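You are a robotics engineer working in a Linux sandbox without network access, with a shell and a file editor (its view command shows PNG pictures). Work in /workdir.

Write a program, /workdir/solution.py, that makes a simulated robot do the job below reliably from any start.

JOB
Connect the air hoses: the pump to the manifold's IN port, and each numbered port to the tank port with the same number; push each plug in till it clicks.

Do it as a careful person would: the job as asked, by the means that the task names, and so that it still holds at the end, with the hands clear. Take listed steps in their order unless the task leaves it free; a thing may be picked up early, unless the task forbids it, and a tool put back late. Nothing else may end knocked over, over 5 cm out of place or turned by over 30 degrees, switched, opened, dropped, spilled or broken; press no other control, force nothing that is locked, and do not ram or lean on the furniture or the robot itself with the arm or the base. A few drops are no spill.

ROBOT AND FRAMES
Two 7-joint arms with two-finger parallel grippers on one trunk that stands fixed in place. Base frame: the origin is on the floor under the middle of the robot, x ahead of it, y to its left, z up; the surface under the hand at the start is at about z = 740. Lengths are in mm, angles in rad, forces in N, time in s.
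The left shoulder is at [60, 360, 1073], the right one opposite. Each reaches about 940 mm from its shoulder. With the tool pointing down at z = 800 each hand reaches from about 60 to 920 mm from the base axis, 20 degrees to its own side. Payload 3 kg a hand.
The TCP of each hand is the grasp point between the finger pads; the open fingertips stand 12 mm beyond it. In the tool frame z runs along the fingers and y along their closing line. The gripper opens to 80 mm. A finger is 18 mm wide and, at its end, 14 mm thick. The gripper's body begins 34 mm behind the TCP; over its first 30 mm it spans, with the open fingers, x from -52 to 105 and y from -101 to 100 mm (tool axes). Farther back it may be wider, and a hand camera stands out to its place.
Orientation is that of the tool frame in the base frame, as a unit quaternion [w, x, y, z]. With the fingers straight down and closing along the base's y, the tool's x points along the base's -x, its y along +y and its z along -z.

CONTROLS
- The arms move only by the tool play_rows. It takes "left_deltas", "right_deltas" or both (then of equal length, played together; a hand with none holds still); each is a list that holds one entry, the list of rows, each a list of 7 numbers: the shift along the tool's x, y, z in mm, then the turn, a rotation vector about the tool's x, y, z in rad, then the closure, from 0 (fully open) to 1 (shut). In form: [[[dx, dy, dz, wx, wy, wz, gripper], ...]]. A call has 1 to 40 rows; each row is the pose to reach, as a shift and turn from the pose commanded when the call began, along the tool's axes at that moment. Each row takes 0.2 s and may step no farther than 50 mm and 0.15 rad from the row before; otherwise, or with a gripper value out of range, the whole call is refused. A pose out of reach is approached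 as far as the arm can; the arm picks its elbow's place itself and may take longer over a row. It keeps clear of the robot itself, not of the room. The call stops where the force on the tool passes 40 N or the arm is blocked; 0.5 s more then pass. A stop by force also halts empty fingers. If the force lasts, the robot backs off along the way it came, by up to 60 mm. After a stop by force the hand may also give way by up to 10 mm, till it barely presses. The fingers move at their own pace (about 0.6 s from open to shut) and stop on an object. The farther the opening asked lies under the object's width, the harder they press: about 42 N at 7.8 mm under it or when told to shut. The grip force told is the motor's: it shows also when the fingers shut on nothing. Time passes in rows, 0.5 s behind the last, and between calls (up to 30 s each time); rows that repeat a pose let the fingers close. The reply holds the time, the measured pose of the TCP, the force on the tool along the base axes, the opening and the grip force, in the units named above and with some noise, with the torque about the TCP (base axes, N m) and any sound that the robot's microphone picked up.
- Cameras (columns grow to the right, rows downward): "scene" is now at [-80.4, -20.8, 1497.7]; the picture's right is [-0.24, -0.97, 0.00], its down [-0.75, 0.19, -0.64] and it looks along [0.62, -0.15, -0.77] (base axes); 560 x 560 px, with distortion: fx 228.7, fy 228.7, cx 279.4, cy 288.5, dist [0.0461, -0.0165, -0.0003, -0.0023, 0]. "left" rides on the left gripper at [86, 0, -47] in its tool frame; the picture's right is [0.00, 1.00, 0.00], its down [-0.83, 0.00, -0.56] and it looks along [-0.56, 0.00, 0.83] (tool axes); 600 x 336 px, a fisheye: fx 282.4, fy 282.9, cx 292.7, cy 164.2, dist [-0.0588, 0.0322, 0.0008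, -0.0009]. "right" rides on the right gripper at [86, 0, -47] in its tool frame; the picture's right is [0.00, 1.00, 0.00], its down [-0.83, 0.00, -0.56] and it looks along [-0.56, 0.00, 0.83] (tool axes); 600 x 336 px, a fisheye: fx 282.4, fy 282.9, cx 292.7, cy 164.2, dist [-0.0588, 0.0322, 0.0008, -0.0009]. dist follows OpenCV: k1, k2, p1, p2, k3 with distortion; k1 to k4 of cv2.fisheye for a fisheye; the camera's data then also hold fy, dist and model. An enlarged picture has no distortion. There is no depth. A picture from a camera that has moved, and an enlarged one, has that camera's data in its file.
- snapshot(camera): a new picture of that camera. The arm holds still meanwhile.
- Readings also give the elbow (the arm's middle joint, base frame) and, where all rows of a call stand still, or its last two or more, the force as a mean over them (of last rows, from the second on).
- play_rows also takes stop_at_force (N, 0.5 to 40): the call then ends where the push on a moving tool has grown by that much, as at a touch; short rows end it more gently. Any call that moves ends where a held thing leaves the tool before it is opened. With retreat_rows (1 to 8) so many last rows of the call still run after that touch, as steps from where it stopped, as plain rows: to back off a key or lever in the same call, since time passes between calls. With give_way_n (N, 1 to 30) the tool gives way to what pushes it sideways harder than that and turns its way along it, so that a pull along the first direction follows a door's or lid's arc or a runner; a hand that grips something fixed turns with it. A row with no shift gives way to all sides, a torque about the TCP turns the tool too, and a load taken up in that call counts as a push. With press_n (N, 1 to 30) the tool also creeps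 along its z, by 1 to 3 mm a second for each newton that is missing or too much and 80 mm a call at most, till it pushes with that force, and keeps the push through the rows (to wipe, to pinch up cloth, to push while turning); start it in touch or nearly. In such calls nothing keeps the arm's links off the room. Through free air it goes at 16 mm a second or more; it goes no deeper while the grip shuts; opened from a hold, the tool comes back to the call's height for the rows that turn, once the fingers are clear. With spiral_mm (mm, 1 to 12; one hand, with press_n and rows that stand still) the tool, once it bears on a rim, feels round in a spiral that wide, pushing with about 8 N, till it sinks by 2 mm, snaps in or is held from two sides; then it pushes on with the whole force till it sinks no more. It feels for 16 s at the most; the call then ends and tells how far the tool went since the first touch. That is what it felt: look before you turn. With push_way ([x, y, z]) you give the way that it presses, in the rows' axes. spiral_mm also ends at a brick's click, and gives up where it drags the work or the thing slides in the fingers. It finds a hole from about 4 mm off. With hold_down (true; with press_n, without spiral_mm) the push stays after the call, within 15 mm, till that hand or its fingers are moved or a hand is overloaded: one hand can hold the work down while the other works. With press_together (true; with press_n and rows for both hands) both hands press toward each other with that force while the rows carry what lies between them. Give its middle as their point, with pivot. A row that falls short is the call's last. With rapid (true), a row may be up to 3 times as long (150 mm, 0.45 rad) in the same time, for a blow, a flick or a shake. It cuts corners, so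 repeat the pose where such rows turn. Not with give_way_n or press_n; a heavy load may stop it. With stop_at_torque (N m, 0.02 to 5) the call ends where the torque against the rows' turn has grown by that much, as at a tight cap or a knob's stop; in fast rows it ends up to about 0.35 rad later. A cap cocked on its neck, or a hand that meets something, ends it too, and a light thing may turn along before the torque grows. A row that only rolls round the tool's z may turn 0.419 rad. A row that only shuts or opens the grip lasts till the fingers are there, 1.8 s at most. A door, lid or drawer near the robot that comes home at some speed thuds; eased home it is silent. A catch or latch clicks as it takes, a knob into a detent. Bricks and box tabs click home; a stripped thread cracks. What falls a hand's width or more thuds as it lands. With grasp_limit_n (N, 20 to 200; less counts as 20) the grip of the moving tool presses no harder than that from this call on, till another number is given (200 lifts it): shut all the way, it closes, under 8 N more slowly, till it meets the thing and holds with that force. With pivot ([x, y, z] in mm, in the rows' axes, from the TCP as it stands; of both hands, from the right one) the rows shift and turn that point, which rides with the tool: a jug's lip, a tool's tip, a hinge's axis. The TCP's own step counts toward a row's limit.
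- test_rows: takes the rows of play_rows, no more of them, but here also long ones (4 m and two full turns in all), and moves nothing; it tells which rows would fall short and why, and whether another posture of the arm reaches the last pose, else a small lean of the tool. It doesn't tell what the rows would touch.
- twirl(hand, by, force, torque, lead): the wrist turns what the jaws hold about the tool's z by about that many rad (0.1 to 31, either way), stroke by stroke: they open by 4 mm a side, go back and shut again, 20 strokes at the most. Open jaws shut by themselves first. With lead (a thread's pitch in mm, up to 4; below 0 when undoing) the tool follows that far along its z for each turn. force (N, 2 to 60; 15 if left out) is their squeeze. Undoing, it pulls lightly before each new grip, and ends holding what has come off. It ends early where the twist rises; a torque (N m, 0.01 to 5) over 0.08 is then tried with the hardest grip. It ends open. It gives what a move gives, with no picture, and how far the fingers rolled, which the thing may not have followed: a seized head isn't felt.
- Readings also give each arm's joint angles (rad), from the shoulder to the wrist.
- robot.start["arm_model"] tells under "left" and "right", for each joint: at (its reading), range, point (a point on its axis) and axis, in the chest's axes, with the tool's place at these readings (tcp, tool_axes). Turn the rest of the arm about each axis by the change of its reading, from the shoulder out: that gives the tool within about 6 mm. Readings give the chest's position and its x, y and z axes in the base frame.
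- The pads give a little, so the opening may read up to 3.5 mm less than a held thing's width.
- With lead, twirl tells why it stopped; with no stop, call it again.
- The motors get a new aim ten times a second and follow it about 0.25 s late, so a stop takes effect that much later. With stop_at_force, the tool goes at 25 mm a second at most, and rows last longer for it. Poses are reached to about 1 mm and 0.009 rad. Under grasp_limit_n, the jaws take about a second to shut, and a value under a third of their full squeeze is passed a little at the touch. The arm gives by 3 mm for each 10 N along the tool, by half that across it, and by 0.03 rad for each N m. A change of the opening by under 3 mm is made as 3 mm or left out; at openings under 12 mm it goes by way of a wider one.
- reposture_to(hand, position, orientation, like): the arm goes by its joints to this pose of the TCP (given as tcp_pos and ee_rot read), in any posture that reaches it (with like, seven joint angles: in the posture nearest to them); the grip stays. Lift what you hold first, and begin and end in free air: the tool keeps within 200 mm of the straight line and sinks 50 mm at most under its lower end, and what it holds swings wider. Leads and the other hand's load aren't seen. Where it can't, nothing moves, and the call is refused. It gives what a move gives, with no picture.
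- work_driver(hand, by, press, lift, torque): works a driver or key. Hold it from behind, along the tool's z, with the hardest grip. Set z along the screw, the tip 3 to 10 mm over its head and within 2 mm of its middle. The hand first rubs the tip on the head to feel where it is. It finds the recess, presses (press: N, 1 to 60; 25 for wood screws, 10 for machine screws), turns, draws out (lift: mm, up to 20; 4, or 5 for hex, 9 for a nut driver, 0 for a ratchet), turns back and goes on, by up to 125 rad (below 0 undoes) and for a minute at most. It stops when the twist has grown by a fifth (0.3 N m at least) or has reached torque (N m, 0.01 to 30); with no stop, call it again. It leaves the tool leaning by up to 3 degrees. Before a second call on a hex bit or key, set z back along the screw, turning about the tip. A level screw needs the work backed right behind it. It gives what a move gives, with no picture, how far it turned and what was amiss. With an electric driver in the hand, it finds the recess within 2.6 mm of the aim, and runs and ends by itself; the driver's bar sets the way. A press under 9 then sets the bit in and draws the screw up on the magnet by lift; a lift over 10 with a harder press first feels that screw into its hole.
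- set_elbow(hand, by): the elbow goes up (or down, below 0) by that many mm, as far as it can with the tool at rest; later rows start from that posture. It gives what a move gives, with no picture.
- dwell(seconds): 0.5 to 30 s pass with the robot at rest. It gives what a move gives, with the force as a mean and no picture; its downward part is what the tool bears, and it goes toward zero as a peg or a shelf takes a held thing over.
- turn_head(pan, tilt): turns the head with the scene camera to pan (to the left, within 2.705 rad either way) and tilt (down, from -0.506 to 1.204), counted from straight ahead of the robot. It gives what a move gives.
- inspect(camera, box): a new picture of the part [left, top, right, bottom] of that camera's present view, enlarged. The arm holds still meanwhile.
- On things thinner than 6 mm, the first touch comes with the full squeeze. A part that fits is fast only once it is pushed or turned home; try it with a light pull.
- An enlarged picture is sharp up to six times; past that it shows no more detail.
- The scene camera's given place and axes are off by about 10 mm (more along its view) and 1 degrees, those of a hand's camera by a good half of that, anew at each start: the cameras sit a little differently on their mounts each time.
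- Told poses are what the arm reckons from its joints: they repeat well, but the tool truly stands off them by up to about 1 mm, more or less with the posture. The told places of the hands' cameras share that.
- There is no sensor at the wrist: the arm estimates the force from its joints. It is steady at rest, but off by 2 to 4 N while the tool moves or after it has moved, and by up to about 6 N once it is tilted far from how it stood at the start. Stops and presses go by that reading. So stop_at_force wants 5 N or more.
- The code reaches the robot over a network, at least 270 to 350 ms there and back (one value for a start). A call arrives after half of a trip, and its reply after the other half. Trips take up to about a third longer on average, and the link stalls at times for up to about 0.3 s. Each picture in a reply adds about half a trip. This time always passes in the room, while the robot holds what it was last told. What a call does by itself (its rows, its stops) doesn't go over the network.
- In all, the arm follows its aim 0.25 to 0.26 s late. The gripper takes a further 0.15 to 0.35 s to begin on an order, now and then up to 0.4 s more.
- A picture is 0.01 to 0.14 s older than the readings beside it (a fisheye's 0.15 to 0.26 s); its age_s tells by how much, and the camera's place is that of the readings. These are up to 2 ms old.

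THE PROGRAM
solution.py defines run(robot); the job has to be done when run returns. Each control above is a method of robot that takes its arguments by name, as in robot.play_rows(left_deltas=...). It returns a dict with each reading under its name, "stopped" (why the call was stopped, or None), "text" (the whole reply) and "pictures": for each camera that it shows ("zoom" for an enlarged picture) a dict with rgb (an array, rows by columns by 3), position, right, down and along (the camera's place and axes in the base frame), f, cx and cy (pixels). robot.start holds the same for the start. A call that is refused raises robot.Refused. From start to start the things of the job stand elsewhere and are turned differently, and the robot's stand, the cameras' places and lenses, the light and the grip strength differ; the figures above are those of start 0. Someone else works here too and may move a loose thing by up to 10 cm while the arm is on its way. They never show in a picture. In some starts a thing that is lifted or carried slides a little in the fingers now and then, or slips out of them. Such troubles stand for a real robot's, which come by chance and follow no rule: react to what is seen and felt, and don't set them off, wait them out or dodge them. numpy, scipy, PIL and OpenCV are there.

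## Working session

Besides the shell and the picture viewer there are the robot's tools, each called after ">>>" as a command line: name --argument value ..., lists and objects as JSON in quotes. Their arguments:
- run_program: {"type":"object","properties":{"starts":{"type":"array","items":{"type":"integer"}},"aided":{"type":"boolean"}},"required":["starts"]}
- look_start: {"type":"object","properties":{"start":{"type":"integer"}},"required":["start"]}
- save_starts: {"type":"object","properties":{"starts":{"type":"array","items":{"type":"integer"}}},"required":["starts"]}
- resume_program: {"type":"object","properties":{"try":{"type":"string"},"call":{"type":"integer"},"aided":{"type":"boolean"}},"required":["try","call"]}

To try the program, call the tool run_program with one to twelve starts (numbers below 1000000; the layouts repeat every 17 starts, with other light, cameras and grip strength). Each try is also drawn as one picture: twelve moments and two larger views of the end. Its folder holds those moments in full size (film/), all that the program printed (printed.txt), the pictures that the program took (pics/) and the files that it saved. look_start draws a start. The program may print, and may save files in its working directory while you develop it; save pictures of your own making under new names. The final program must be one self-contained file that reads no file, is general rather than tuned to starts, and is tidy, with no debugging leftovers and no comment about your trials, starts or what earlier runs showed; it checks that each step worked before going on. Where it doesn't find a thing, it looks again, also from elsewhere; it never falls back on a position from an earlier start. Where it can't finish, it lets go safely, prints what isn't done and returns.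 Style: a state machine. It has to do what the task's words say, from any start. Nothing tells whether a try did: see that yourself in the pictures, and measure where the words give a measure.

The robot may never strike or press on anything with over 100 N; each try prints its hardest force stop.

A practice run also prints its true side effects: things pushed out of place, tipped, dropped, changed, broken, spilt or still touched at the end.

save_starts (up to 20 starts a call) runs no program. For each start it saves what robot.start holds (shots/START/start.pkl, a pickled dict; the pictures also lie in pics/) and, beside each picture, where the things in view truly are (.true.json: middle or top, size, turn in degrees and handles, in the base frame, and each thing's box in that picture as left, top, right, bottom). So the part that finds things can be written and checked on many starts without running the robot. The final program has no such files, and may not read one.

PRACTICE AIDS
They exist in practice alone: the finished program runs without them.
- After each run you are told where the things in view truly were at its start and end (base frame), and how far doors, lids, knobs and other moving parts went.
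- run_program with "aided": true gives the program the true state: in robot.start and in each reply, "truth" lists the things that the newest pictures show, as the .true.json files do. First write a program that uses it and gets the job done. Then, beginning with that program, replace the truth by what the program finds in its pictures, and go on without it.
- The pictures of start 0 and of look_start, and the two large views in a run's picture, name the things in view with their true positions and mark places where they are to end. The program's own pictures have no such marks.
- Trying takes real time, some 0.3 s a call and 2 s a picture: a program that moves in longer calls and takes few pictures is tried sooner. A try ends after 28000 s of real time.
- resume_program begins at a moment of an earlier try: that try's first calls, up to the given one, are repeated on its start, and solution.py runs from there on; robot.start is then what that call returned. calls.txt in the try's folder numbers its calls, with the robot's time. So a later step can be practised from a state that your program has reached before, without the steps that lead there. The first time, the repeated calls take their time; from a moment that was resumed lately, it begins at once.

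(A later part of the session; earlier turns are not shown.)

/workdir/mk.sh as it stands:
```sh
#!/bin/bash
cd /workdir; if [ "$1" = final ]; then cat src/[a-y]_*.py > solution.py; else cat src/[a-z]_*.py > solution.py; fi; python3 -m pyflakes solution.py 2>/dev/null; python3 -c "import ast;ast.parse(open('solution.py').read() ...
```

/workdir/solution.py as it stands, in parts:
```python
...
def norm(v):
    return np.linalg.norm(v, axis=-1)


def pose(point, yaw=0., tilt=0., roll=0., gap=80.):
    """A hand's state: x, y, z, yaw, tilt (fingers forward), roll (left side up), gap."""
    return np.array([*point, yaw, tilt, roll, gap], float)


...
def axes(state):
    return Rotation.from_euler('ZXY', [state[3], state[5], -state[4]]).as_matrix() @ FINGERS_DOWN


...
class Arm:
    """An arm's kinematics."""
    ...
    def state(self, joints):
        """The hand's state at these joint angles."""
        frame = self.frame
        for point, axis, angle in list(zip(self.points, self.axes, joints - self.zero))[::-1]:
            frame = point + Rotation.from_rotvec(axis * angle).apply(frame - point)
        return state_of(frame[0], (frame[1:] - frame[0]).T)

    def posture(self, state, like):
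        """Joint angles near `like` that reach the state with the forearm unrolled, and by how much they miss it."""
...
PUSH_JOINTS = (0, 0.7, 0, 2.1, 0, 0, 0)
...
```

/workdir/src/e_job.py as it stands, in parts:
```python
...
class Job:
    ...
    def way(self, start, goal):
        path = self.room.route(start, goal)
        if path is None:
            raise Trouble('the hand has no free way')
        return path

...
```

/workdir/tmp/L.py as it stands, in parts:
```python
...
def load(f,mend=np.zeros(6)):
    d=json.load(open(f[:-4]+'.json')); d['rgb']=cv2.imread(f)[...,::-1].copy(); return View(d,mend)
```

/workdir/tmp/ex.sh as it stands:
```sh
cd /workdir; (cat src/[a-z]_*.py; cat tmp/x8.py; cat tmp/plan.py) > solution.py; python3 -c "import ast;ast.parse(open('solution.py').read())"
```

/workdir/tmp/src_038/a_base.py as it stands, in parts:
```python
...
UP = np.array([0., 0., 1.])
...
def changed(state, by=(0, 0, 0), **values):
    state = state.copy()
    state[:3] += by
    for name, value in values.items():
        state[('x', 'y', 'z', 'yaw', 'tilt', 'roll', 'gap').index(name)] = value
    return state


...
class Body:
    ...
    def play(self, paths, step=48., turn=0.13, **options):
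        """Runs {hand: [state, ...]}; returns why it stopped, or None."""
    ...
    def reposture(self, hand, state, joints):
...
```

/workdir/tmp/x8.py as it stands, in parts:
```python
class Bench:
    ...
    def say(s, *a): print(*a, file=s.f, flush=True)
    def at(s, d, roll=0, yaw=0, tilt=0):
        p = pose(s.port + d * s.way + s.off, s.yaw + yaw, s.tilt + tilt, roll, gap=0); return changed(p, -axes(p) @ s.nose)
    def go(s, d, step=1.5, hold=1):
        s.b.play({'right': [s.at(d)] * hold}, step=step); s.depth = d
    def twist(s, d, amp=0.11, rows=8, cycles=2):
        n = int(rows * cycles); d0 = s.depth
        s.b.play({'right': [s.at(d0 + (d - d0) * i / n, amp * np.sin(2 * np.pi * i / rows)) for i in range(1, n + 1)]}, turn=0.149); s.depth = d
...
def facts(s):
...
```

```bash
cd /workdir; awk '/>> push 359/{f=1} f{print; n++} n>16{exit}' runs/038_start34/log.txt | cut -c1-130; grep -B4 '>> push 359' runs/038_start34/log.txt | cut -c1-200; awk '/>> push 349/{f=1} f{print; n++} n>16{exit}' runs/038_start39/log.txt | cut -c1-130;  grep -B4 '>> push 349' runs/038_start39/log.txt | cut -c1-200; awk '/>> push 515/{f=1} f{print; n++} n>16{exit}' runs/038_start39/log.txt | cut -c1-130; awk '/>> push 546/{f=1} f{print; n++} n>16{exit}' runs/038_start38/log.txt | cut -c1-130
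```

```text
>> push 359 723.3 manifold -88.0
      7.3 [ 4.9 -0.4 -1.2] [-4.6 -1.7  0.2] [[781.0, -223.0, -90.0]] [93] [ 0.1 -0.2] 
      8.56 [ 6.1 -0.6 -1.4] [-5.2 -0.2  0.5] [[782.0, -223.0, -89.0]] [93] [ 0.1 -0.2] 
      9.67 [ 7.  -0.7 -1.5] [-7.8 -1.3  0.3] [[782.0, -223.0, -89.0]] [94] [ 0.1 -0.2] 
      10.65 [ 7.9 -0.7 -1.6] [-7.1 -0.9 -0.5] [[782.0, -223.0, -89.0]] [94] [ 0.1 -0.2] 
      11.51 [ 8.8 -0.5 -1.2] [-4.6 -1.   0.2] [[783.0, -223.0, -89.0]] [93] [ 0.1 -0.2] 
      12.26 [ 9.3 -0.6 -1.5] [-6.3 -1.4  1.7] [[783.0, -223.0, -89.0]] [94] [ 0.1 -0.2] 
      12.92 [10.5 -0.7 -1.5] [-3.6 -0.1  0.8] [[784.0, -223.0, -89.0]] [94] [ 0.2 -0.2] 
      13.5 [10.9 -0.6 -1.6] [-7.4 -2.5 -0.3] [[784.0, -223.0, -89.0]] [94] [ 0.2 -0.2] 
      14.01 [11.2 -0.7 -1.7] [-6.  -2.5 -1. ] [[784.0, -223.0, -89.0]] [94] [ 0.2 -0.2] 
      14.46 [12.1 -0.7 -1.4] [-3.5 -0.5 -2.2] [[785.0, -222.0, -88.0]] [94] [ 0.2 -0.2] 
      14.91 [12.4 -0.7 -1.2] [-6.5 -2.4  0.5] [[785.0, -222.0, -88.0]] [94] [ 0.2 -0.2] 
      15.36 [13.3 -0.6 -1.5] [-5.2 -1.7 -0.5] [[786.0, -222.0, -88.0]] [94] [ 0.2 -0.2] 
      15.81 [13.6 -0.6 -1.5] [-4.1 -1.2 -0.9] [[786.0, -222.0, -88.0]] [94] [ 0.2 -0.2] 
      16.26 [13.9 -0.5 -1.4] [-4.6 -2.2  0. ] [[786.0, -222.0, -88.0]] [94] [ 0.2 -0.2] 
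      16.71 [14.4 -0.5 -1.1] [-3.9 -0.7 -0.8] [[786.0, -222.0, -88.0]] [94] [ 0.2 -0.2] 
      17.16 [14.8 -0.5 -1.1] [-7.7 -1.9  0.8] [[786.0, -222.0, -88.0]] [94] [ 0.2 -0.2] 
>> sight_port 347 704.4
   hold [ 1.5 -0.5 -1.4] nose [ 32.6  -0.3 -10.5] 11.4 true-model [-0.1  0.5  0.1] 90 [-0.   0.6  0.   2.2  0.  -0.3 -0. ]
>> line_up 352 713.2
   pitch 0.92 true 0 [-0.3  0.4 -0.1]
>> push 359 723.3 manifold -88.0
>> push 349 759.5 right tank 42.0
      7.3 [ 5.1 -0.1 -1.3] [-5.6  1.3 -1.5] [[774.0, -453.0, -90.0]] [94] [-0.1 -0.2] 
      8.56 [ 6.1 -0.2 -1. ] [-7.9  1.4  0.7] [[774.0, -453.0, -90.0]] [95] [-0.1 -0.2] 
      9.67 [ 7.4  0.5 -1.2] [-7.6  4.9 -0.4] [[774.0, -453.0, -90.0]] [96] [-0.1 -0.2] 
      10.65 [ 7.8  0.8 -1.4] [-7.3  1.1  0.8] [[774.0, -453.0, -91.0]] [95] [-0.1 -0.2] 
      11.51 [ 8.8  0.8 -1.5] [-8.8  2.9 -0.8] [[775.0, -452.0, -91.0]] [95] [-0.1 -0.2] 
      12.26 [10.   1.2 -1.5] [-7.4  1.2 -0.2] [[775.0, -452.0, -91.0]] [95] [-0.1 -0.2] 
      12.92 [10.5  1.3 -1.1] [-10.2   1.6  -1. ] [[775.0, -452.0, -91.0]] [95] [-0.1 -0.2] 
      13.5 [11.1  1.5 -1. ] [-8.2  2.7  0.1] [[776.0, -452.0, -91.0]] [95] [-0.2 -0.2] 
      14.01 [11.2  1.7 -1. ] [-8.1  1.9 -1.2] [[776.0, -452.0, -91.0]] [94] [-0.2 -0.2] 
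      14.46 [11.7  1.8 -1. ] [-8.7  2.5 -1.5] [[776.0, -452.0, -91.0]] [94] [-0.2 -0.2] 
      14.91 [12.4  1.5 -1. ] [-7.8  1.1 -1.7] [[776.0, -452.0, -92.0]] [94] [-0.2 -0.2] 
      15.36 [12.9  1.6 -0.9] [-8.   2.6 -0.8] [[777.0, -452.0, -92.0]] [94] [-0.2 -0.2] 
      15.81 [13.3  1.7 -1.1] [-9.4  2.8 -0.7] [[777.0, -452.0, -92.0]] [94] [-0.2 -0.2] 
      16.26 [13.8  1.7 -0.9] [-9.2  4.9  0.2] [[777.0, -452.0, -92.0]] [94] [-0.2 -0.2] 
      16.71 [14.3  1.8 -1. ] [-6.9  1.2 -1.2] [[777.0, -452.0, -92.0]] [94] [-0.2 -0.2] 
      17.16 [14.8  1.7 -0.8] [-7.2  2.7 -0.5] [[778.0, -453.0, -92.0]] [94] [-0.2 -0.2] 
>> sight_port 337 741.0
   hold [ 1.1 -0.4 -0.8] nose [ 31.7  -0.4 -10. ] 11.5 true-model [0.4 0.7 1.3] 94 [-0.   0.6  0.   2.3 -0.  -0.3  0. ]
>> line_up 342 749.2
   pitch 1.72 true 4 [-0.2  0.2 -0.3]
>> push 349 759.5 right tank 42.0
>> push 515 1242.0 manifold 88.0
      7.3 [ 4.7  0.4 -1.6] [-8.4  0.1 -0.9] [] [92] [-0.  -0.1] 
      8.56 [ 6.5  0.3 -1.3] [-9.1  0.5  0.5] [] [92] [ 0.  -0.1] 
      9.67 [ 7.4  0.5 -1.1] [-5.4  0.3 -3.6] [] [92] [ 0.  -0.1] 
      10.65 [ 8.9  0.4 -1. ] [-6.2  1.5 -3.8] [] [92] [ 0.1 -0.1] 
      11.51 [10.4  0.4 -0.8] [-3.   3.2 -1.2] [] [92] [ 0.1 -0.1] 
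      12.26 [10.8  0.1 -0.9] [-4.5  3.  -2.3] [] [93] [ 0.1 -0.1] 
      12.92 [11.6 -0.  -0.8] [-4.9  3.6 -3.4] [] [93] [ 0.1 -0.1] 
      13.5 [12.1 -0.  -0.7] [-4.1  0.4 -2.1] [] [93] [ 0.2 -0.1] 
      14.01 [12.7 -0.1 -0.9] [-4.4  2.3 -4.3] [] [93] [ 0.2 -0.1] 
      14.46 [13.1 -0.  -0.9] [-4.3 -0.5 -2.9] [] [93] [ 0.2 -0.1] 
      14.91 [13.4 -0.  -0.7] [-5.4  0.7 -1.3] [] [93] [ 0.2 -0.1] 
      15.36 [13.9 -0.2 -0.5] [-4.9  1.8 -1.8] [] [93] [ 0.3 -0.1] 
      15.81 [14.5 -0.2 -0.4] [-6.3  1.2 -0.5] [] [93] [ 0.3 -0.1] 
      16.26 [14.8 -0.2 -0.4] [-3.   0.2 -1.5] [] [94] [ 0.3 -0.1] 
      16.71 [15.2 -0.1 -0.4] [-6.7  1.4 -1.2] [] [93] [ 0.3 -0.1] 
      17.16 [16.3 -0.4  0.1] [-5.1  2.  -1. ] [] [93] [ 0.3 -0.1] 
>> push 546 1300.2 pump 0.0
      7.3 [ 4.9  0.2 -1.2] [-3.9 -0.7 -2.8] [[789.0, -60.0, -88.0]] [91] [0. 0.] 
      8.56 [ 6.2  0.2 -1.3] [-7.2 -1.7 -1. ] [[790.0, -60.0, -88.0]] [91] [0.1 0. ] 
      9.67 [ 7.3 -0.  -1.5] [-4.3  0.7 -0.8] [[791.0, -60.0, -88.0]] [91] [0.1 0. ] 
      10.65 [ 8.4  0.  -1.7] [-5.7 -0.8 -1.5] [[792.0, -60.0, -88.0]] [91] [0.1 0. ] 
      11.51 [ 9.4 -0.3 -1.6] [-3.3 -1.3  0.2] [[793.0, -60.0, -88.0]] [92] [0.1 0. ] 
      12.26 [ 9.9 -0.4 -1.7] [-5.  -2.6 -0.8] [[793.0, -60.0, -88.0]] [92] [0.1 0. ] 
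      12.92 [10.6  0.1 -1.8] [-5.6 -3.5 -1.6] [[794.0, -60.0, -88.0]] [92] [0.1 0. ] 
      13.5 [11.5  0.5 -1.8] [-4.4 -1.  -1. ] [[795.0, -60.0, -88.0]] [92] [0.2 0. ] 
      14.01 [12. -0. -2.] [-3.3 -0.2 -1.2] [[795.0, -60.0, -88.0]] [92] [0.2 0. ] 
      14.46 [12.6  0.4 -1.8] [-4.1  0.1 -2.5] [[796.0, -60.0, -88.0]] [93] [0.2 0. ] 
      14.91 [13.5  0.3 -2.1] [-4.7  1.3 -3.6] [[796.0, -60.0, -88.0]] [93] [0.2 0. ] 
      15.36 [14.  -0.1 -2.1] [-3.9 -0.3 -3.3] [[797.0, -60.0, -88.0]] [93] [0.2 0. ] 
      15.81 [14.5  0.2 -1.7] [-0.8  1.8 -2.2] [[798.0, -60.0, -88.0]] [92] [0.2 0. ] 
      16.26 [14.9 -0.  -1.4] [-2.3 -0.3 -3. ] [[798.0, -60.0, -88.0]] [92] [0.2 0. ] 
      16.71 [15.7 -0.1 -1. ] [-4.3  0.7 -5.5] [[799.0, -60.0, -88.0]] [91] [0.3 0. ] 
      17.16 [16.2 -0.3 -0.8] [-3.8  0.4 -3.4] [[799.0, -60.0, -88.0]] [91] [0.3 0. ] 
```

```bash
cd /workdir; cat tmp/plan.py; for r in 040 041 042 043; do echo == $r; cut -c1-330 runs/${r}_start38/log.txt | head -30; done; head -60 tmp/src_038/c_plugs.py
```

```text
NOSE_T = (32.2, 0, -9.2)
def plan(s):
    s.off = np.array([0, 0, 0.6]); s.go(4); s.twist(6, cycles=1); s.twist(7, cycles=1); s.state('in')
    regrip(s, 0.58, 30, 2)
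    feed(s, 'tilt .58', lambda s, k: s.twist(s.depth + 1.2, cycles=1), z=0, most=7)
    s.off[2] -= 2
    feed(s, 'down', lambda s, k: s.twist(s.depth + 1.2, cycles=1), most=7)
== 040
begin -3 [-3. -0.  0.] F [ 1.4  0.6 -0.4] [790, -59, -88] [722, -61, 788, 91] [ 0. -0.] 
push 3 [ 1.3  0.3 -0.6] F [-2.7 -1.3  0.6] [790, -59, -88] [726, -61, 787, 91] [ 0. -0.] 
twist 4.5 [ 2.8  0.2 -0.9] F [-6.8 -0.6  0.5] [790, -59, -88] [728, -61, 787, 90] [0. 0.] 
twist 6.0 [ 3.9  0.1 -0.8] F [-5.8  0.9 -1.7] [790, -59, -88] [729, -61, 787, 91] [0.1 0. ] 
twist 7.5 [ 5.4  0.1 -1.4] F [-3.6  1.9 -1.4] [791, -59, -88] [730, -61, 787, 91] [0.1 0. ] 
twist 9.0 [ 7.   0.4 -1.4] F [-5.2 -0.2 -2. ] [792, -59, -88] [731, -61, 787, 91] [0.1 0. ] 
twist 10.5 [ 8.6  0.1 -1.7] F [-5.4  0.7 -2.7] [793, -59, -88] [733, -61, 786, 91] [0.1 0. ] 
twist 12.0 [10.2  0.  -1.6] F [-6.7  0.5 -1.5] [795, -59, -88] [735, -61, 786, 92] [0.1 0. ] 
twist 13.5 [11.4  0.4 -1.5] F [-6.  -0.1 -1.9] [796, -59, -88] [736, -61, 786, 92] [0.1 0. ] 
twist 15.0 [12.7  0.4 -1.5] F [-3.5  1.  -2.1] [797, -59, -88] [737, -61, 786, 92] [0.1 0. ] 
twist 16.5 [14.7  0.2 -1.4] F [-5.   0.9 -1.9] [799, -59, -88] [739, -61, 786, 92] [0.1 0. ] 
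twist 18.0 [16.1 -0.1 -1.3] F [-4.1  1.9 -2.1] [800, -59, -88] [740, -61, 786, 92] [0.1 0. ] 
twist 19.5 [17.4  1.  -1.3] F [-4.2  2.  -2.7] [801, -59, -88] [742, -60, 786, 92] [0.1 0. ] 
twist 21.0 [19.3  0.5 -1.1] F [-4.  -0.3 -2.2] [803, -59, -88] [743, -61, 786, 92] [0.1 0. ] 
twist 22.5 [20.4  0.2 -1.2] F [-5.   0.9 -1.6] [804, -59, -88] [744, -61, 786, 92] [0.1 0. ] 
twist 24.0 [21.8  0.1 -1.2] F [-6.5 -0.7 -0.9] [805, -59, -88] [746, -61, 787, 91] [0.1 0. ] 
twist 25.5 [23.7  0.2 -1. ] F [-4.6 -0.5 -2.2] [807, -59, -88] [748, -61, 787, 91] [0.1 0. ] 
== 041
begin -3 [-3. -0.  0.] F [ 1.4  0.6 -0.4] [790, -59, -88] [722, -61, 788, 91] [ 0. -0.] 
level 3/0(-1,-0.2,8) 4/0(-1,-0.6,4) 4/1(-1,-0.4,4) 5/2(-1,-0.3,4) 5/4(-1,-0.3,2) 5/5(-1,-0.2,4) 5/7(-1,0.2,4) 5/8(-1,-0.0,4) 5/9(-1,-0.0,3) 6/10(-1,-0.1,5) 5/12(-1,-0.1,5) 5/14(0,-0.2,4) [0.1 0. ] 
   out -4.027766057722616 [13.  0.  0.] 87
rapid 3/1(7,-1.1,-0) 2/4(5,0.2,-0) 3/5(5,-0.3,2) 3/7(3,0.8,2) 3/8(4,0.3,2) 3/10(8,0.2,2) 2/12(10,-0.1,1) 3/13(11,0.4,2) [0.3 0.1] 
   out -2.9934757340010236 [12. -1.  0.] 99
big 2/0(10,-0.5,0) 2/1(8,1.3,1) 2/2(14,0.1,3) 3/3(17,-0.8,3) 2/5(20,-0.0,-1) 3/7(23,0.7,-0) 3/8(27,-0.0,2) 3/6(25,0.3,-0) 5/6(30,0.2,2) 0/7(-2,0.4,-1) 1/7(-2,-0.7,-1) -1/8(-2,-1.4,2) -3/9(-2,0.4,5) -4/9(-2,1.4,2) -10/14(-1,-0.4,6) [0.6 0.2] 
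   out -9.60462419510911 [14.  0.  0.] 89
== 042
begin -3 [-3. -0.  0.] F [ 1.4  0.6 -0.4] [790, -59, -88] [722, -61, 788, 91] [ 0. -0.] 
in 7 [ 4.5 -0.  -0.5] F [-4.4  0.3 -1.8] [790, -59, -88] [729, -61, 787, 90] [0.1 0. ] 
open 4.5 [ 4.6  0.1 -0.3] F [ 1.6  0.7 -1. ] [790, -59, -88] [729, -61, 787, 90] [0.1 0. ] 
placed 4.5 [ 4.1 -0.   0.6] F [ 1.8  1.  -2.3] [790, -59, -88] [729, -61, 787, 90] [0.1 0.5] 
shut 11.8 [ 0.5 -0.2  1. ] 4.5 [5.1 0.5 0.5] F [ 0.9  1.1 -1.9] [790, -59, -88] [729, -61, 787, 90] [0.1 0.5] 
tilt .2 4/0(0,0.5,3,2) 4/0(0,0.4,5,2) 5/-0(0,0.4,9,3) 5/1(0,0.6,9,2) 6/1(0,0.3,9,4) 7/1(0,0.3,10,4) 8/2(0,0.2,11,3) [0.1 0.5] heard: snap
== 043
begin -3 [-3. -0.  0.] F [ 1.4  0.6 -0.4] [790, -59, -88] [722, -61, 788, 91] [ 0. -0.] 
in 7 [ 4.5 -0.  -0.5] F [-4.4  0.3 -1.8] [790, -59, -88] [729, -61, 787, 90] [0.1 0. ] 
open 4.5 [ 4.6  0.1 -0.3] F [ 1.6  0.7 -1. ] [790, -59, -88] [729, -61, 787, 90] [0.1 0. ] 
placed 4.5 [ 4.8 -0.8 -0.1] F [2.5 0.5 0.4] [790, -59, -88] [729, -61, 787, 90] [ 0.1 -0. ] 
shut 12.0 [ 0.  -0.4  0.2] 4.5 [ 4.4  0.1 -0. ] F [2.4 2.1 0.3] [790, -59, -88] [729, -62, 787, 90] [ 0.1 -0. ] 
tilt .58 4/0(0,-0.1,2,2) 5/-0(0,-0.1,4,-0) 4/1(0,-0.3,5,1) 5/1(1,-0.4,6,-2) 6/2(1,-0.6,4,0) 5/4(1,-0.8,5,-2) 5/5(1,-0.6,4,-1) 5/6(1,-0.6,5,-1) 5/8(1,-0.0,4,-3) [0.1 0. ] 
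down 5/0(1,-0.3,6,1) 5/2(2,-0.8,6,-2) 6/2(2,-0.8,7,1) 6/3(2,-0.7,4,-1) 7/3(2,-0.8,4,-1) 8/4(2,-1.1,6,-2) 7/5(2,-0.8,6,-0) [0.2 0. ] heard: snap


# ---------------------------------------------------------------- plugs and hoses

# Along the plug from its middle toward the nose, and its radii.
TAIL, WAIST, SHOULDER, NOSE = -20., -14., 11., 20.
MOUTH_RADIUS, TAIL_RADIUS, BARREL, NOSE_RADIUS = 2.5, 4.2, 6.5, 2.75
HOSE_RADIUS, HOSE_LENGTH = 3., 500.
MAT_THICKNESS = 5.


def paleness(view):
    return np.log(cv2.GaussianBlur(view.rgb[..., ::2].min(2).astype(np.float32), (0, 0), 0.6) + 20)


def greenness(view):
    """0 to 1: how much each pixel has the hoses' colour, whatever the light's cast."""
    level = np.log(cv2.GaussianBlur(view.rgb.astype(np.float32), (0, 0), 0.6) + 10)
    over_red, over_blue = level[..., 1] - level[..., 0], level[..., 1] - level[..., 2]
    over_red, over_blue = over_red - np.median(over_red), over_blue - np.median(over_blue)
    return np.clip((np.minimum(over_red, 2 * over_blue) - 0.15) / 0.25, 0, 1)


def plug_outline(view, centre, yaw):
    """Points on a lying plug's outline as the view sees it, from its middle, and the outward normals."""
    way = heading(yaw)
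    side = np.cross(way, centre - view.place)
    side /= norm(side)
    near = np.cross(way, side)
    along = np.r_[-18, -16, np.arange(-12, 10, 3), 14, 16, 18]
    radius = np.where(along > SHOULDER, NOSE_RADIUS, np.interp(along, [TAIL, WAIST], [TAIL_RADIUS, BARREL]))
    points = [along[:, None] * way + sign * radius[:, None] * side for sign in (1, -1)]
    normals = [np.tile(sign * side, (len(along), 1)) for sign in (1, -1)]
    for end, rim, spots in ((TAIL, TAIL_RADIUS, np.linspace(-2, 2, 6)),
                            (SHOULDER, BARREL, (-5.2, -4.6, -4, 4, 4.6, 5.2))):
        spots = np.array(spots, float)[:, None]
        facing = (view.place - centre) @ way * end > 0
        bulge = np.sqrt(rim**2 - spots**2) * (-1 if facing and end > 0 else 1)
        points.append(end * way + spots * side + bulge * near)
        normals.append(np.tile(np.sign(end) * way, (len(spots), 1)))
    return np.concatenate(points), np.concatenate(normals)


def fit_plug(view, pale, centre, yaw):
    """Lays a plug's outline on the picture's edges; returns its middle, its yaw and how well it fits."""
    pixel = norm(centre - view.place) / view.focal[0]
    span = np.arange(-3, 4)
    for step in (1.5, 0.5, 0.17):
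        shifts = np.array([[x, y, 0.] for x in span for y in span]) * step
        tries = []
        for turn in yaw + span * step / 14:
            points, normals = plug_outline(view, centre, turn)
            points, reach = centre + shifts[:, None] + points, normals * max(step, pixel, 0.3)
            contrast = view.sample(points - reach, pale) - view.sample(points + reach, pale)
            score = np.tanh(contrast / 0.25).mean(1)
            tries.append((score.max(), turn, centre + shifts[np.argmax(score)]))
        score, yaw, centre = max(tries, key=lambda t: t[0])
    return centre, wrap(yaw), score
```

```bash
cd /workdir; cp -r src tmp/src_044; cp tmp/src_038/*.py src/; ./mk.sh; cat > tmp/kin.py <<'EOF'
import pickle, sys
sys.path.insert(0, '/workdir')
from solution import *
np.set_printoptions(precision=2, suppress=True, linewidth=200)
st = pickle.load(open('shots/0/start.pkl', 'rb'))
m = st['arm_model']['right']
for k in m: print(k, np.array(m[k]).round(2).tolist())
arm = Arm(st, 'right')
def jac(q):
    s0 = arm.state(q); J = []
    for i in range(7):
        d = np.zeros(7); d[i] = 1e-5; s = arm.state(q + d)
        J.append(np.r_[(s[:3] - s0[:3]) / 1000, Rotation.from_matrix(axes(s) @ axes(s0).T).as_rotvec()] / 1e-5)
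    return np.array(J).T
def solve(state, like, j3):
    def misfit(q):
        r = arm.state(q)
        return np.r_[r[:3] - state[:3], 200 * Rotation.from_matrix(axes(state).T @ axes(r)).as_rotvec(), 30 * (q[2] - j3), 0.01 * (q - like)]
    f = least_squares(misfit, like); return f.x, norm(f.fun[:6])
for name, p in (('pump', (720, -60, 796)), ('m+88', (710, -139, 796)), ('m-88', (710, -315, 796)), ('rt+42', (700, -411, 796)), ('lt', (710, 50, 796))):
    for tilt in (0.58, 0.3):
        s = pose(p, 0, tilt)
        q0 = arm.posture(s, np.array(PUSH_JOINTS, float))[0]
        print(name, tilt, q0, 'dq', np.linalg.pinv(jac(q0)) @ [0, 0, 0, 1, 0, 0])
        if tilt == 0.58 and name == 'pump':
            for sg in (1, -1):
                q = q0.copy(); q[4] = sg * 0.5
                for d in (0.2, 0.4, 0.6, 0.9):
                    q, e = solve(s, q, q0[2] + sg * d); print('     ', q, round(e, 2), 'dq', np.linalg.pinv(jac(q)) @ [0, 0, 0, 1, 0, 0])
EOF
python3 tmp/kin.py; tail -5 runs/038_start38/calls.txt | cut -c1-200
```

```text
at [-0.09, -0.34, 0.0, 2.51, 0.0, 0.97, -0.09]
range [[-2.86, 2.86], [-1.73, 1.73], [-2.86, 2.86], [0.1, 3.04], [-2.86, 2.86], [-0.58, 3.12], [-3.65, 2.08]]
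point [[60.0, -360.0, 0.0], [60.0, -360.0, 0.0], [-43.7, -350.5, 298.4], [33.9, -357.4, 325.5], [395.8, -390.1, 176.4], [395.8, -390.1, 176.4], [483.4, -398.0, 69.4]]
axis [[0.0, 0.0, 1.0], [0.09, 1.0, 0.0], [-0.33, 0.03, 0.94], [0.09, 1.0, -0.0], [0.82, -0.07, -0.57], [0.09, 1.0, -0.0], [0.0, -0.0, -1.0]]
702 1768.0 s play_rows
703 1769.8 s reposture_to
704 1770.2 s inspect
705 1770.7 s inspect
706 1771.2 s inspectTraceback (most recent call last):
  File "/workdir/tmp/kin.py", line 7, in <module>
    for k in m: print(k, np.array(m[k]).round(2).tolist())
                         ~~~~~~~~~~~~~~~~~~~~^^^
numpy._core._exceptions._UFuncOutputCastingError: Cannot cast ufunc 'multiply' output from dtype('float64') to dtype('bool') with casting rule 'same_kind'
```

```bash
cd /workdir; sed -i 's/^for k in m: print.*$//' tmp/kin.py; python3 tmp/kin.py
```

```text
pump 0.58 [ 0.85  0.89 -0.44  1.81  0.    0.01  0.64] dq [-1.1  -0.33  1.16  0.21  0.1  -0.77 -0.33]
      [ 0.58  0.83 -0.24  1.73 -0.87  0.1   1.31] 0.0 dq [-0.4   0.03  0.18  0.17  0.11 -1.01  0.16]
      [ 0.4   0.82 -0.04  1.69 -1.15  0.2   1.48] 0.0 dq [-0.25  0.07 -0.06  0.09 -0.13 -1.08  0.49]
      [ 0.24  0.84  0.16  1.67 -1.33  0.3   1.55] 0.0 dq [-0.27  0.07 -0.05  0.05 -0.29 -1.06  0.61]
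      [ 0.    0.9   0.46  1.66 -1.54  0.46  1.59] 0.0 dq [-0.35  0.09  0.04  0.05 -0.35 -0.99  0.6 ]
      [ 1.1   1.03 -0.64  1.72  0.98  0.13 -0.1 ] 0.0 dq [-1.17 -0.76  1.46  0.01  0.82 -0.78 -1.3 ]
      [ 1.25  1.17 -0.84  1.67  1.31  0.29 -0.26] 0.0 dq [-0.67 -0.69  0.88 -0.04  1.25 -0.46 -1.41]
      [ 1.38  1.34 -1.04  1.66  1.54  0.46 -0.3 ] 0.0 dq [-0.34 -0.56  0.46  0.04  1.24 -0.19 -1.12]
      [ 1.53  1.69 -1.34  1.68  1.85  0.78 -0.25] 0.0 dq [-0.1  -0.4   0.25  0.18  1.03 -0.03 -0.64]
pump 0.3 [ 0.61  0.83 -0.19  1.67 -0.    0.38  0.5 ] dq [-0.89 -0.19  0.94  0.34  0.59 -0.74 -0.71]
m+88 0.58 [ 0.71  0.8  -0.38  1.98  0.   -0.12  0.51] dq [-1.51 -0.34  1.45  0.13 -0.22 -0.63 -0.21]
m+88 0.3 [ 0.5   0.74 -0.17  1.86 -0.    0.27  0.39] dq [-1.2  -0.16  1.21  0.23  0.64 -0.57 -0.85]
m-88 0.58 [ 0.17  0.71 -0.1   2.12  0.   -0.26  0.11] dq [-2.05 -0.1   1.8   0.02 -0.85 -0.15  0.16]
m-88 0.3 [ 0.11  0.66 -0.04  2.01 -0.    0.17  0.08] dq [-1.65 -0.04  1.62  0.04  0.66 -0.12 -1.  ]
rt+42 0.58 [-0.2   0.69  0.11  2.16 -0.   -0.28 -0.13] dq [-2.06  0.11  1.77 -0.03 -0.92  0.17  0.23]
rt+42 0.3 [-0.13  0.64  0.05  2.05  0.    0.15 -0.1 ] dq [-1.73  0.05  1.68 -0.05  0.65  0.14 -1.01]
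lt 0.58 [ 1.    1.01 -0.49  1.58  0.    0.19  0.81] dq [-0.64 -0.29  0.75  0.35  0.29 -0.95 -0.26]
lt 0.3 [ 0.75  0.96 -0.22  1.42 -0.    0.53  0.65] dq [-0.58 -0.27  0.66  0.55  0.51 -0.97 -0.5 ]
```

```bash
cd /workdir; cat >> tmp/x8.py <<'EOF'
def solve(arm, state, like, j5):
    def misfit(q):
        r = arm.state(q)
        return np.r_[r[:3] - state[:3], 200 * Rotation.from_matrix(axes(state).T @ axes(r)).as_rotvec(), 30 * (q[4] - j5), 0.01 * (q - like)]
    return least_squares(misfit, like).x
def swivel(s, j5):
    b = s.b; s.off = np.zeros(3); s.go(-8)
    back = changed(s.at(-70), 50 * UP); b.play({'right': [back]}, step=15)
    q = b.joints['right']
    for v in np.linspace(q[4], j5, 8): q = solve(b.arms['right'], s.at(0), q, v)
    def misfit(x):
        r = b.arms['right'].state(x)
        return np.r_[r[:3] - back[:3], 200 * Rotation.from_matrix(axes(back).T @ axes(r)).as_rotvec(), 0.3 * (x - q)]
    b.reposture('right', back, least_squares(misfit, q).x)
    b.play({'right': [s.at(-12), s.at(-4)]}, step=10)
    s.say('swivel', np.round(q * 100), np.round(b.joints['right'] * 100))
def settle(s, d=-3, z=0.):
    for _ in range(3):
        s.go(d, hold=2); facts(s); s.off -= 0.8 * (s.miss - d * s.way - z * UP)
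def hyst(s):
    out = []
    for r in (0.11, 0, -0.11, 0):
        s.b.play({'right': [s.at(s.depth, r)]}, turn=0.06); facts(s); out.append(np.round(np.r_[(s.miss - s.depth * s.way) * 10, 1000 * (s.b.now['right'][3:6] - s.b.aim['right'][3:6])]).astype(int))
    s.say('   hyst', *out)
def trial2(s, name, step, most=4, zgain=0.6, stop=6.7):
    settle(s, z=0.6); hyst(s); settle(s, z=0.6); rel, d0, tilt = facts(s)
    s.go(4); out = []
    for k in range(40):
        step(s, k); rel, d, tilt = facts(s); s.off[2] -= zgain * s.miss[2]
        out.append('%.1f/%.0f(%d,y%.1f,z%.1f,l%.1f,F%.0f)' % (rel, (d - d0) @ s.way[:2], tilt - 90, s.miss[1], s.miss[2], s.depth + s.off[0] - s.miss[0], -s.r['right_wrist_force'][0]))
        if 'snap' in s.b.heard or rel >= stop or (d - d0) @ s.way[:2] >= most: break
    s.say(name, ' '.join(out), np.round(100 * s.b.joints['right']), s.b.heard)
    if 'snap' in s.b.heard: raise SystemExit
    for k in range(10):
        if facts(s)[0] < -1: break
        s.twist(s.depth - 3, cycles=1); facts(s); s.off[2] -= zgain * s.miss[2]
    rel, d, tilt = facts(s); shift = np.r_[d - d0, 0]; s.say('   out', rel, shift, tilt)
    s.port = s.port + shift; s.depth -= shift @ s.way
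EOF
cat > tmp/plan.py <<'EOF'
NOSE_T = (32.2, 0, -9.2)
def plan(s):
    trial2(s, 'slow', lambda s, k: s.twist(s.depth + 1.2, rows=24, cycles=1))
    trial2(s, 'small', lambda s, k: s.twist(s.depth + 1.2, amp=0.05, rows=8, cycles=2))
    swivel(s, -1.3)
    trial2(s, 'swivel-1.3', lambda s, k: s.twist(s.depth + 1.2, cycles=1))
    swivel(s, -1.55)
    trial2(s, 'swivel-1.55', lambda s, k: s.twist(s.depth + 1.2, cycles=1))
    swivel(s, -0.8)
    trial2(s, 'swivel-0.8', lambda s, k: s.twist(s.depth + 1.2, cycles=1))
EOF
bash tmp/ex.sh
```

```text
(no output)
```

>>> resume_program --try "038_start38" --call 545 --aided true

```text
start 38: the program ran to its end; ended at 1570 s after 123 calls; force stops 0; side effects: air hose a is still touched; picture: runs/045_start38/film.png
truly, at the start (base frame, mm): green air hose middle [688.0, -142.0, 748.0]; hose plug middle [684.0, 128.0, 751.0], turned -163.0 degrees; hose plug middle [691.0, -411.0, 752.0], turned -32.0 degrees; green air hose middle [651.0, -242.0, 748.0]; hose plug middle [647.0, 27.0, 751.0], turned -163.0 degrees; hose plug middle [655.0, -511.0, 752.0], turned -32.0 degrees; green air hose middle [612.0, -143.0, 748.0]; hose plug middle [608.0, 127.0, 751.0], turned -163.0 degrees; hose plug middle [615.0, -412.0, 751.0], turned -8.0 degrees; green air hose middle [575.0, -243.0, 748.0]; hose plug middle [571.0, 26.0, 751.0], turned -156.0 degrees; hose plug middle [579.0, -512.0, 751.0], turned -9.0 degrees; green air hose middle [536.0, -144.0, 748.0]; hose plug middle [532.0, 126.0, 751.0], turned -154.0 degrees; hose plug middle [539.0, -413.0, 751.0], turned -9.0 degrees; blue and yellow twin tank middle [787.0, -465.0, 822.0], turned -89.0 degrees
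truly, at the end (base frame, mm): green air hose middle [653.0, -81.0, 763.0]; hose plug middle [733.0, 124.0, 787.0], turned -82.0 degrees; hose plug middle [756.0, -282.0, 787.0], turned -102.0 degrees; green air hose middle [625.0, -373.0, 764.0]; hose plug middle [759.0, -240.0, 786.0], turned 79.0 degrees; green air hose middle [618.0, -80.0, 763.0]; hose plug middle [734.0, 41.0, 786.0], turned 52.0 degrees; hose plug middle [761.0, -195.0, 786.0], turned 103.0 degrees; green air hose middle [611.0, -377.0, 764.0]; green air hose middle [618.0, -117.0, 766.0]; hose plug middle [745.0, -63.0, 787.0], turned 86.0 degrees; hose plug middle [765.0, -152.0, 787.0], turned 97.0 degrees; air pump middle [812.0, -59.0, 779.0], turned -87.0 degrees; grey rubber mat middle [685.0, -193.0, 742.0], turned -89.0 degrees; green and red twin tank middle [791.0, 84.0, 822.0], turned -89.0 degrees; air manifold middle [806.0, -242.0, 776.0], turned -93.0 degrees
```

```bash
cd /workdir; cut -c1-420 runs/045_start38/log.txt | head -40
```

```text
begin -3 [-3. -0.  0.] F [ 1.4  0.6 -0.4] [790, -59, -88] [722, -61, 788, 91] [ 0. -0.] 
   hyst [ 8  3 15 -4 -3  2] [ 2 -7  8 -1 -6  2] [ 7 -8  7  0 -6 -3] [-3  0 10 -1  0  4]
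slow 3.0/0(-2,y0.8,z0.3,l2.0,F6) 4.0/0(-2,y0.7,z0.4,l2.3,F4) 4.0/1(-1,y0.7,z0.1,l2.6,F10) 5.0/1(0,y0.7,z-0.8,l2.6,F8) 5.0/3(0,y1.1,z-0.5,l2.0,F4) 5.0/4(0,y1.0,z-0.6,l2.1,F7) 5.0/5(-1,y0.9,z-0.1,l2.1,F3) [ 84.  89. -43. 180.   7.   2.  56.] 
   out -1.994084906981925 [ 5. -1.  0.] 89
   hyst [-2  2  5 -4 -1  2] [-4  0  2 -3 -6 -3] [-3 -5  9 -2 -2  4] [-3 -3  4 -2 -2  0]
small 3.0/0(-2,y0.4,z0.5,l1.3,F6) 4.0/0(-2,y0.5,z0.3,l2.1,F6) 4.0/1(-1,y0.3,z0.2,l1.9,F4) 4.0/2(0,y0.2,z-0.5,l1.9,F7) 4.0/3(0,y0.5,z-0.5,l1.8,F7) 4.0/4(-1,y0.4,z-0.2,l2.1,F5) 5.0/5(-1,y-0.3,z-0.1,l2.1,F5) [ 84.  90. -43. 178.  13.   3.  50.] 
   out -1.9605147847993862 [5. 0. 0.] 89
swivel [  27.   83.   12.  167. -130.   27.  152.] [  28.   82.   10.  169. -130.   25.  154.]
   hyst [-8  4  8 -4 -5 -3] [-6  3  0 -1  0  2] [-9  4  4  0  0 -1] [-11   3   1  -1   2  -4]
swivel-1.3 3.0/0(-1,y-0.0,z0.5,l1.8,F4) 4.0/0(0,y0.1,z0.1,l2.3,F5) 4.0/0(1,y0.8,z-0.5,l3.0,F2) 4.0/1(1,y1.6,z-0.6,l3.3,F6) 5.0/2(1,y1.0,z-0.8,l2.4,F4) 5.0/3(1,y1.1,z-0.7,l2.9,F4) 5.0/4(1,y0.7,z0.0,l2.8,F3) [  26.   85.   13.  164. -124.   28.  145.] 
   out -2.012850741042328 [4. 0. 0.] 89
swivel [  -2.   91.   49.  165. -155.   47.  156.] [   1.   89.   44.  166. -154.   44.  158.]
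   hyst [-3 -2  7 -3 -1 -1] [-2 -2  6 -3 -2  5] [ 3  1 14 -2  2  0] [-6 -1  8 -1  2  2]
swivel-1.55 3.0/0(-2,y-0.2,z1.3,l1.6,F5) 4.0/0(0,y0.1,z0.4,l1.8,F5) 4.0/0(0,y0.5,z0.1,l2.5,F5) 4.0/1(0,y1.0,z-0.3,l3.0,F6) 5.0/1(1,y1.9,z-0.3,l2.9,F8) 5.0/3(1,y1.5,z-0.0,l2.6,F7) 5.0/3(1,y1.6,z-0.2,l3.1,F6) 5.0/5(1,y1.0,z0.2,l2.3,F6) [   1.   92.   45.  160. -149.   45.  151.] 
   out -3.011480275796899 [3. 0. 0.] 91
swivel [ 58.  85. -24. 171. -80.   9. 123.] [ 60.  84. -26. 173. -78.   8. 122.]
   hyst [ 1  3  6  0 -1  1] [-5  8  8  1  0 -3] [ 0  0 14  4 -4  2] [-2  2 15 -2  0 -6]
swivel-0.8 3.0/0(0,y-0.1,z0.2,l1.4,F4) 4.0/0(0,y0.3,z0.1,l2.0,F5) 3.9/1(1,y0.5,z0.8,l2.2,F6) 3.9/2(0,y0.4,z0.0,l2.0,F6) 4.9/2(1,y0.5,z-0.1,l2.6,F5) 4.9/3(1,y0.4,z-0.3,l2.4,F3) 4.9/5(1,y0.1,z0.1,l2.0,F4) [ 56.  87. -22. 168. -74.  11. 116.] 
   out -2.06518669728527 [5. 1. 0.] 91
```

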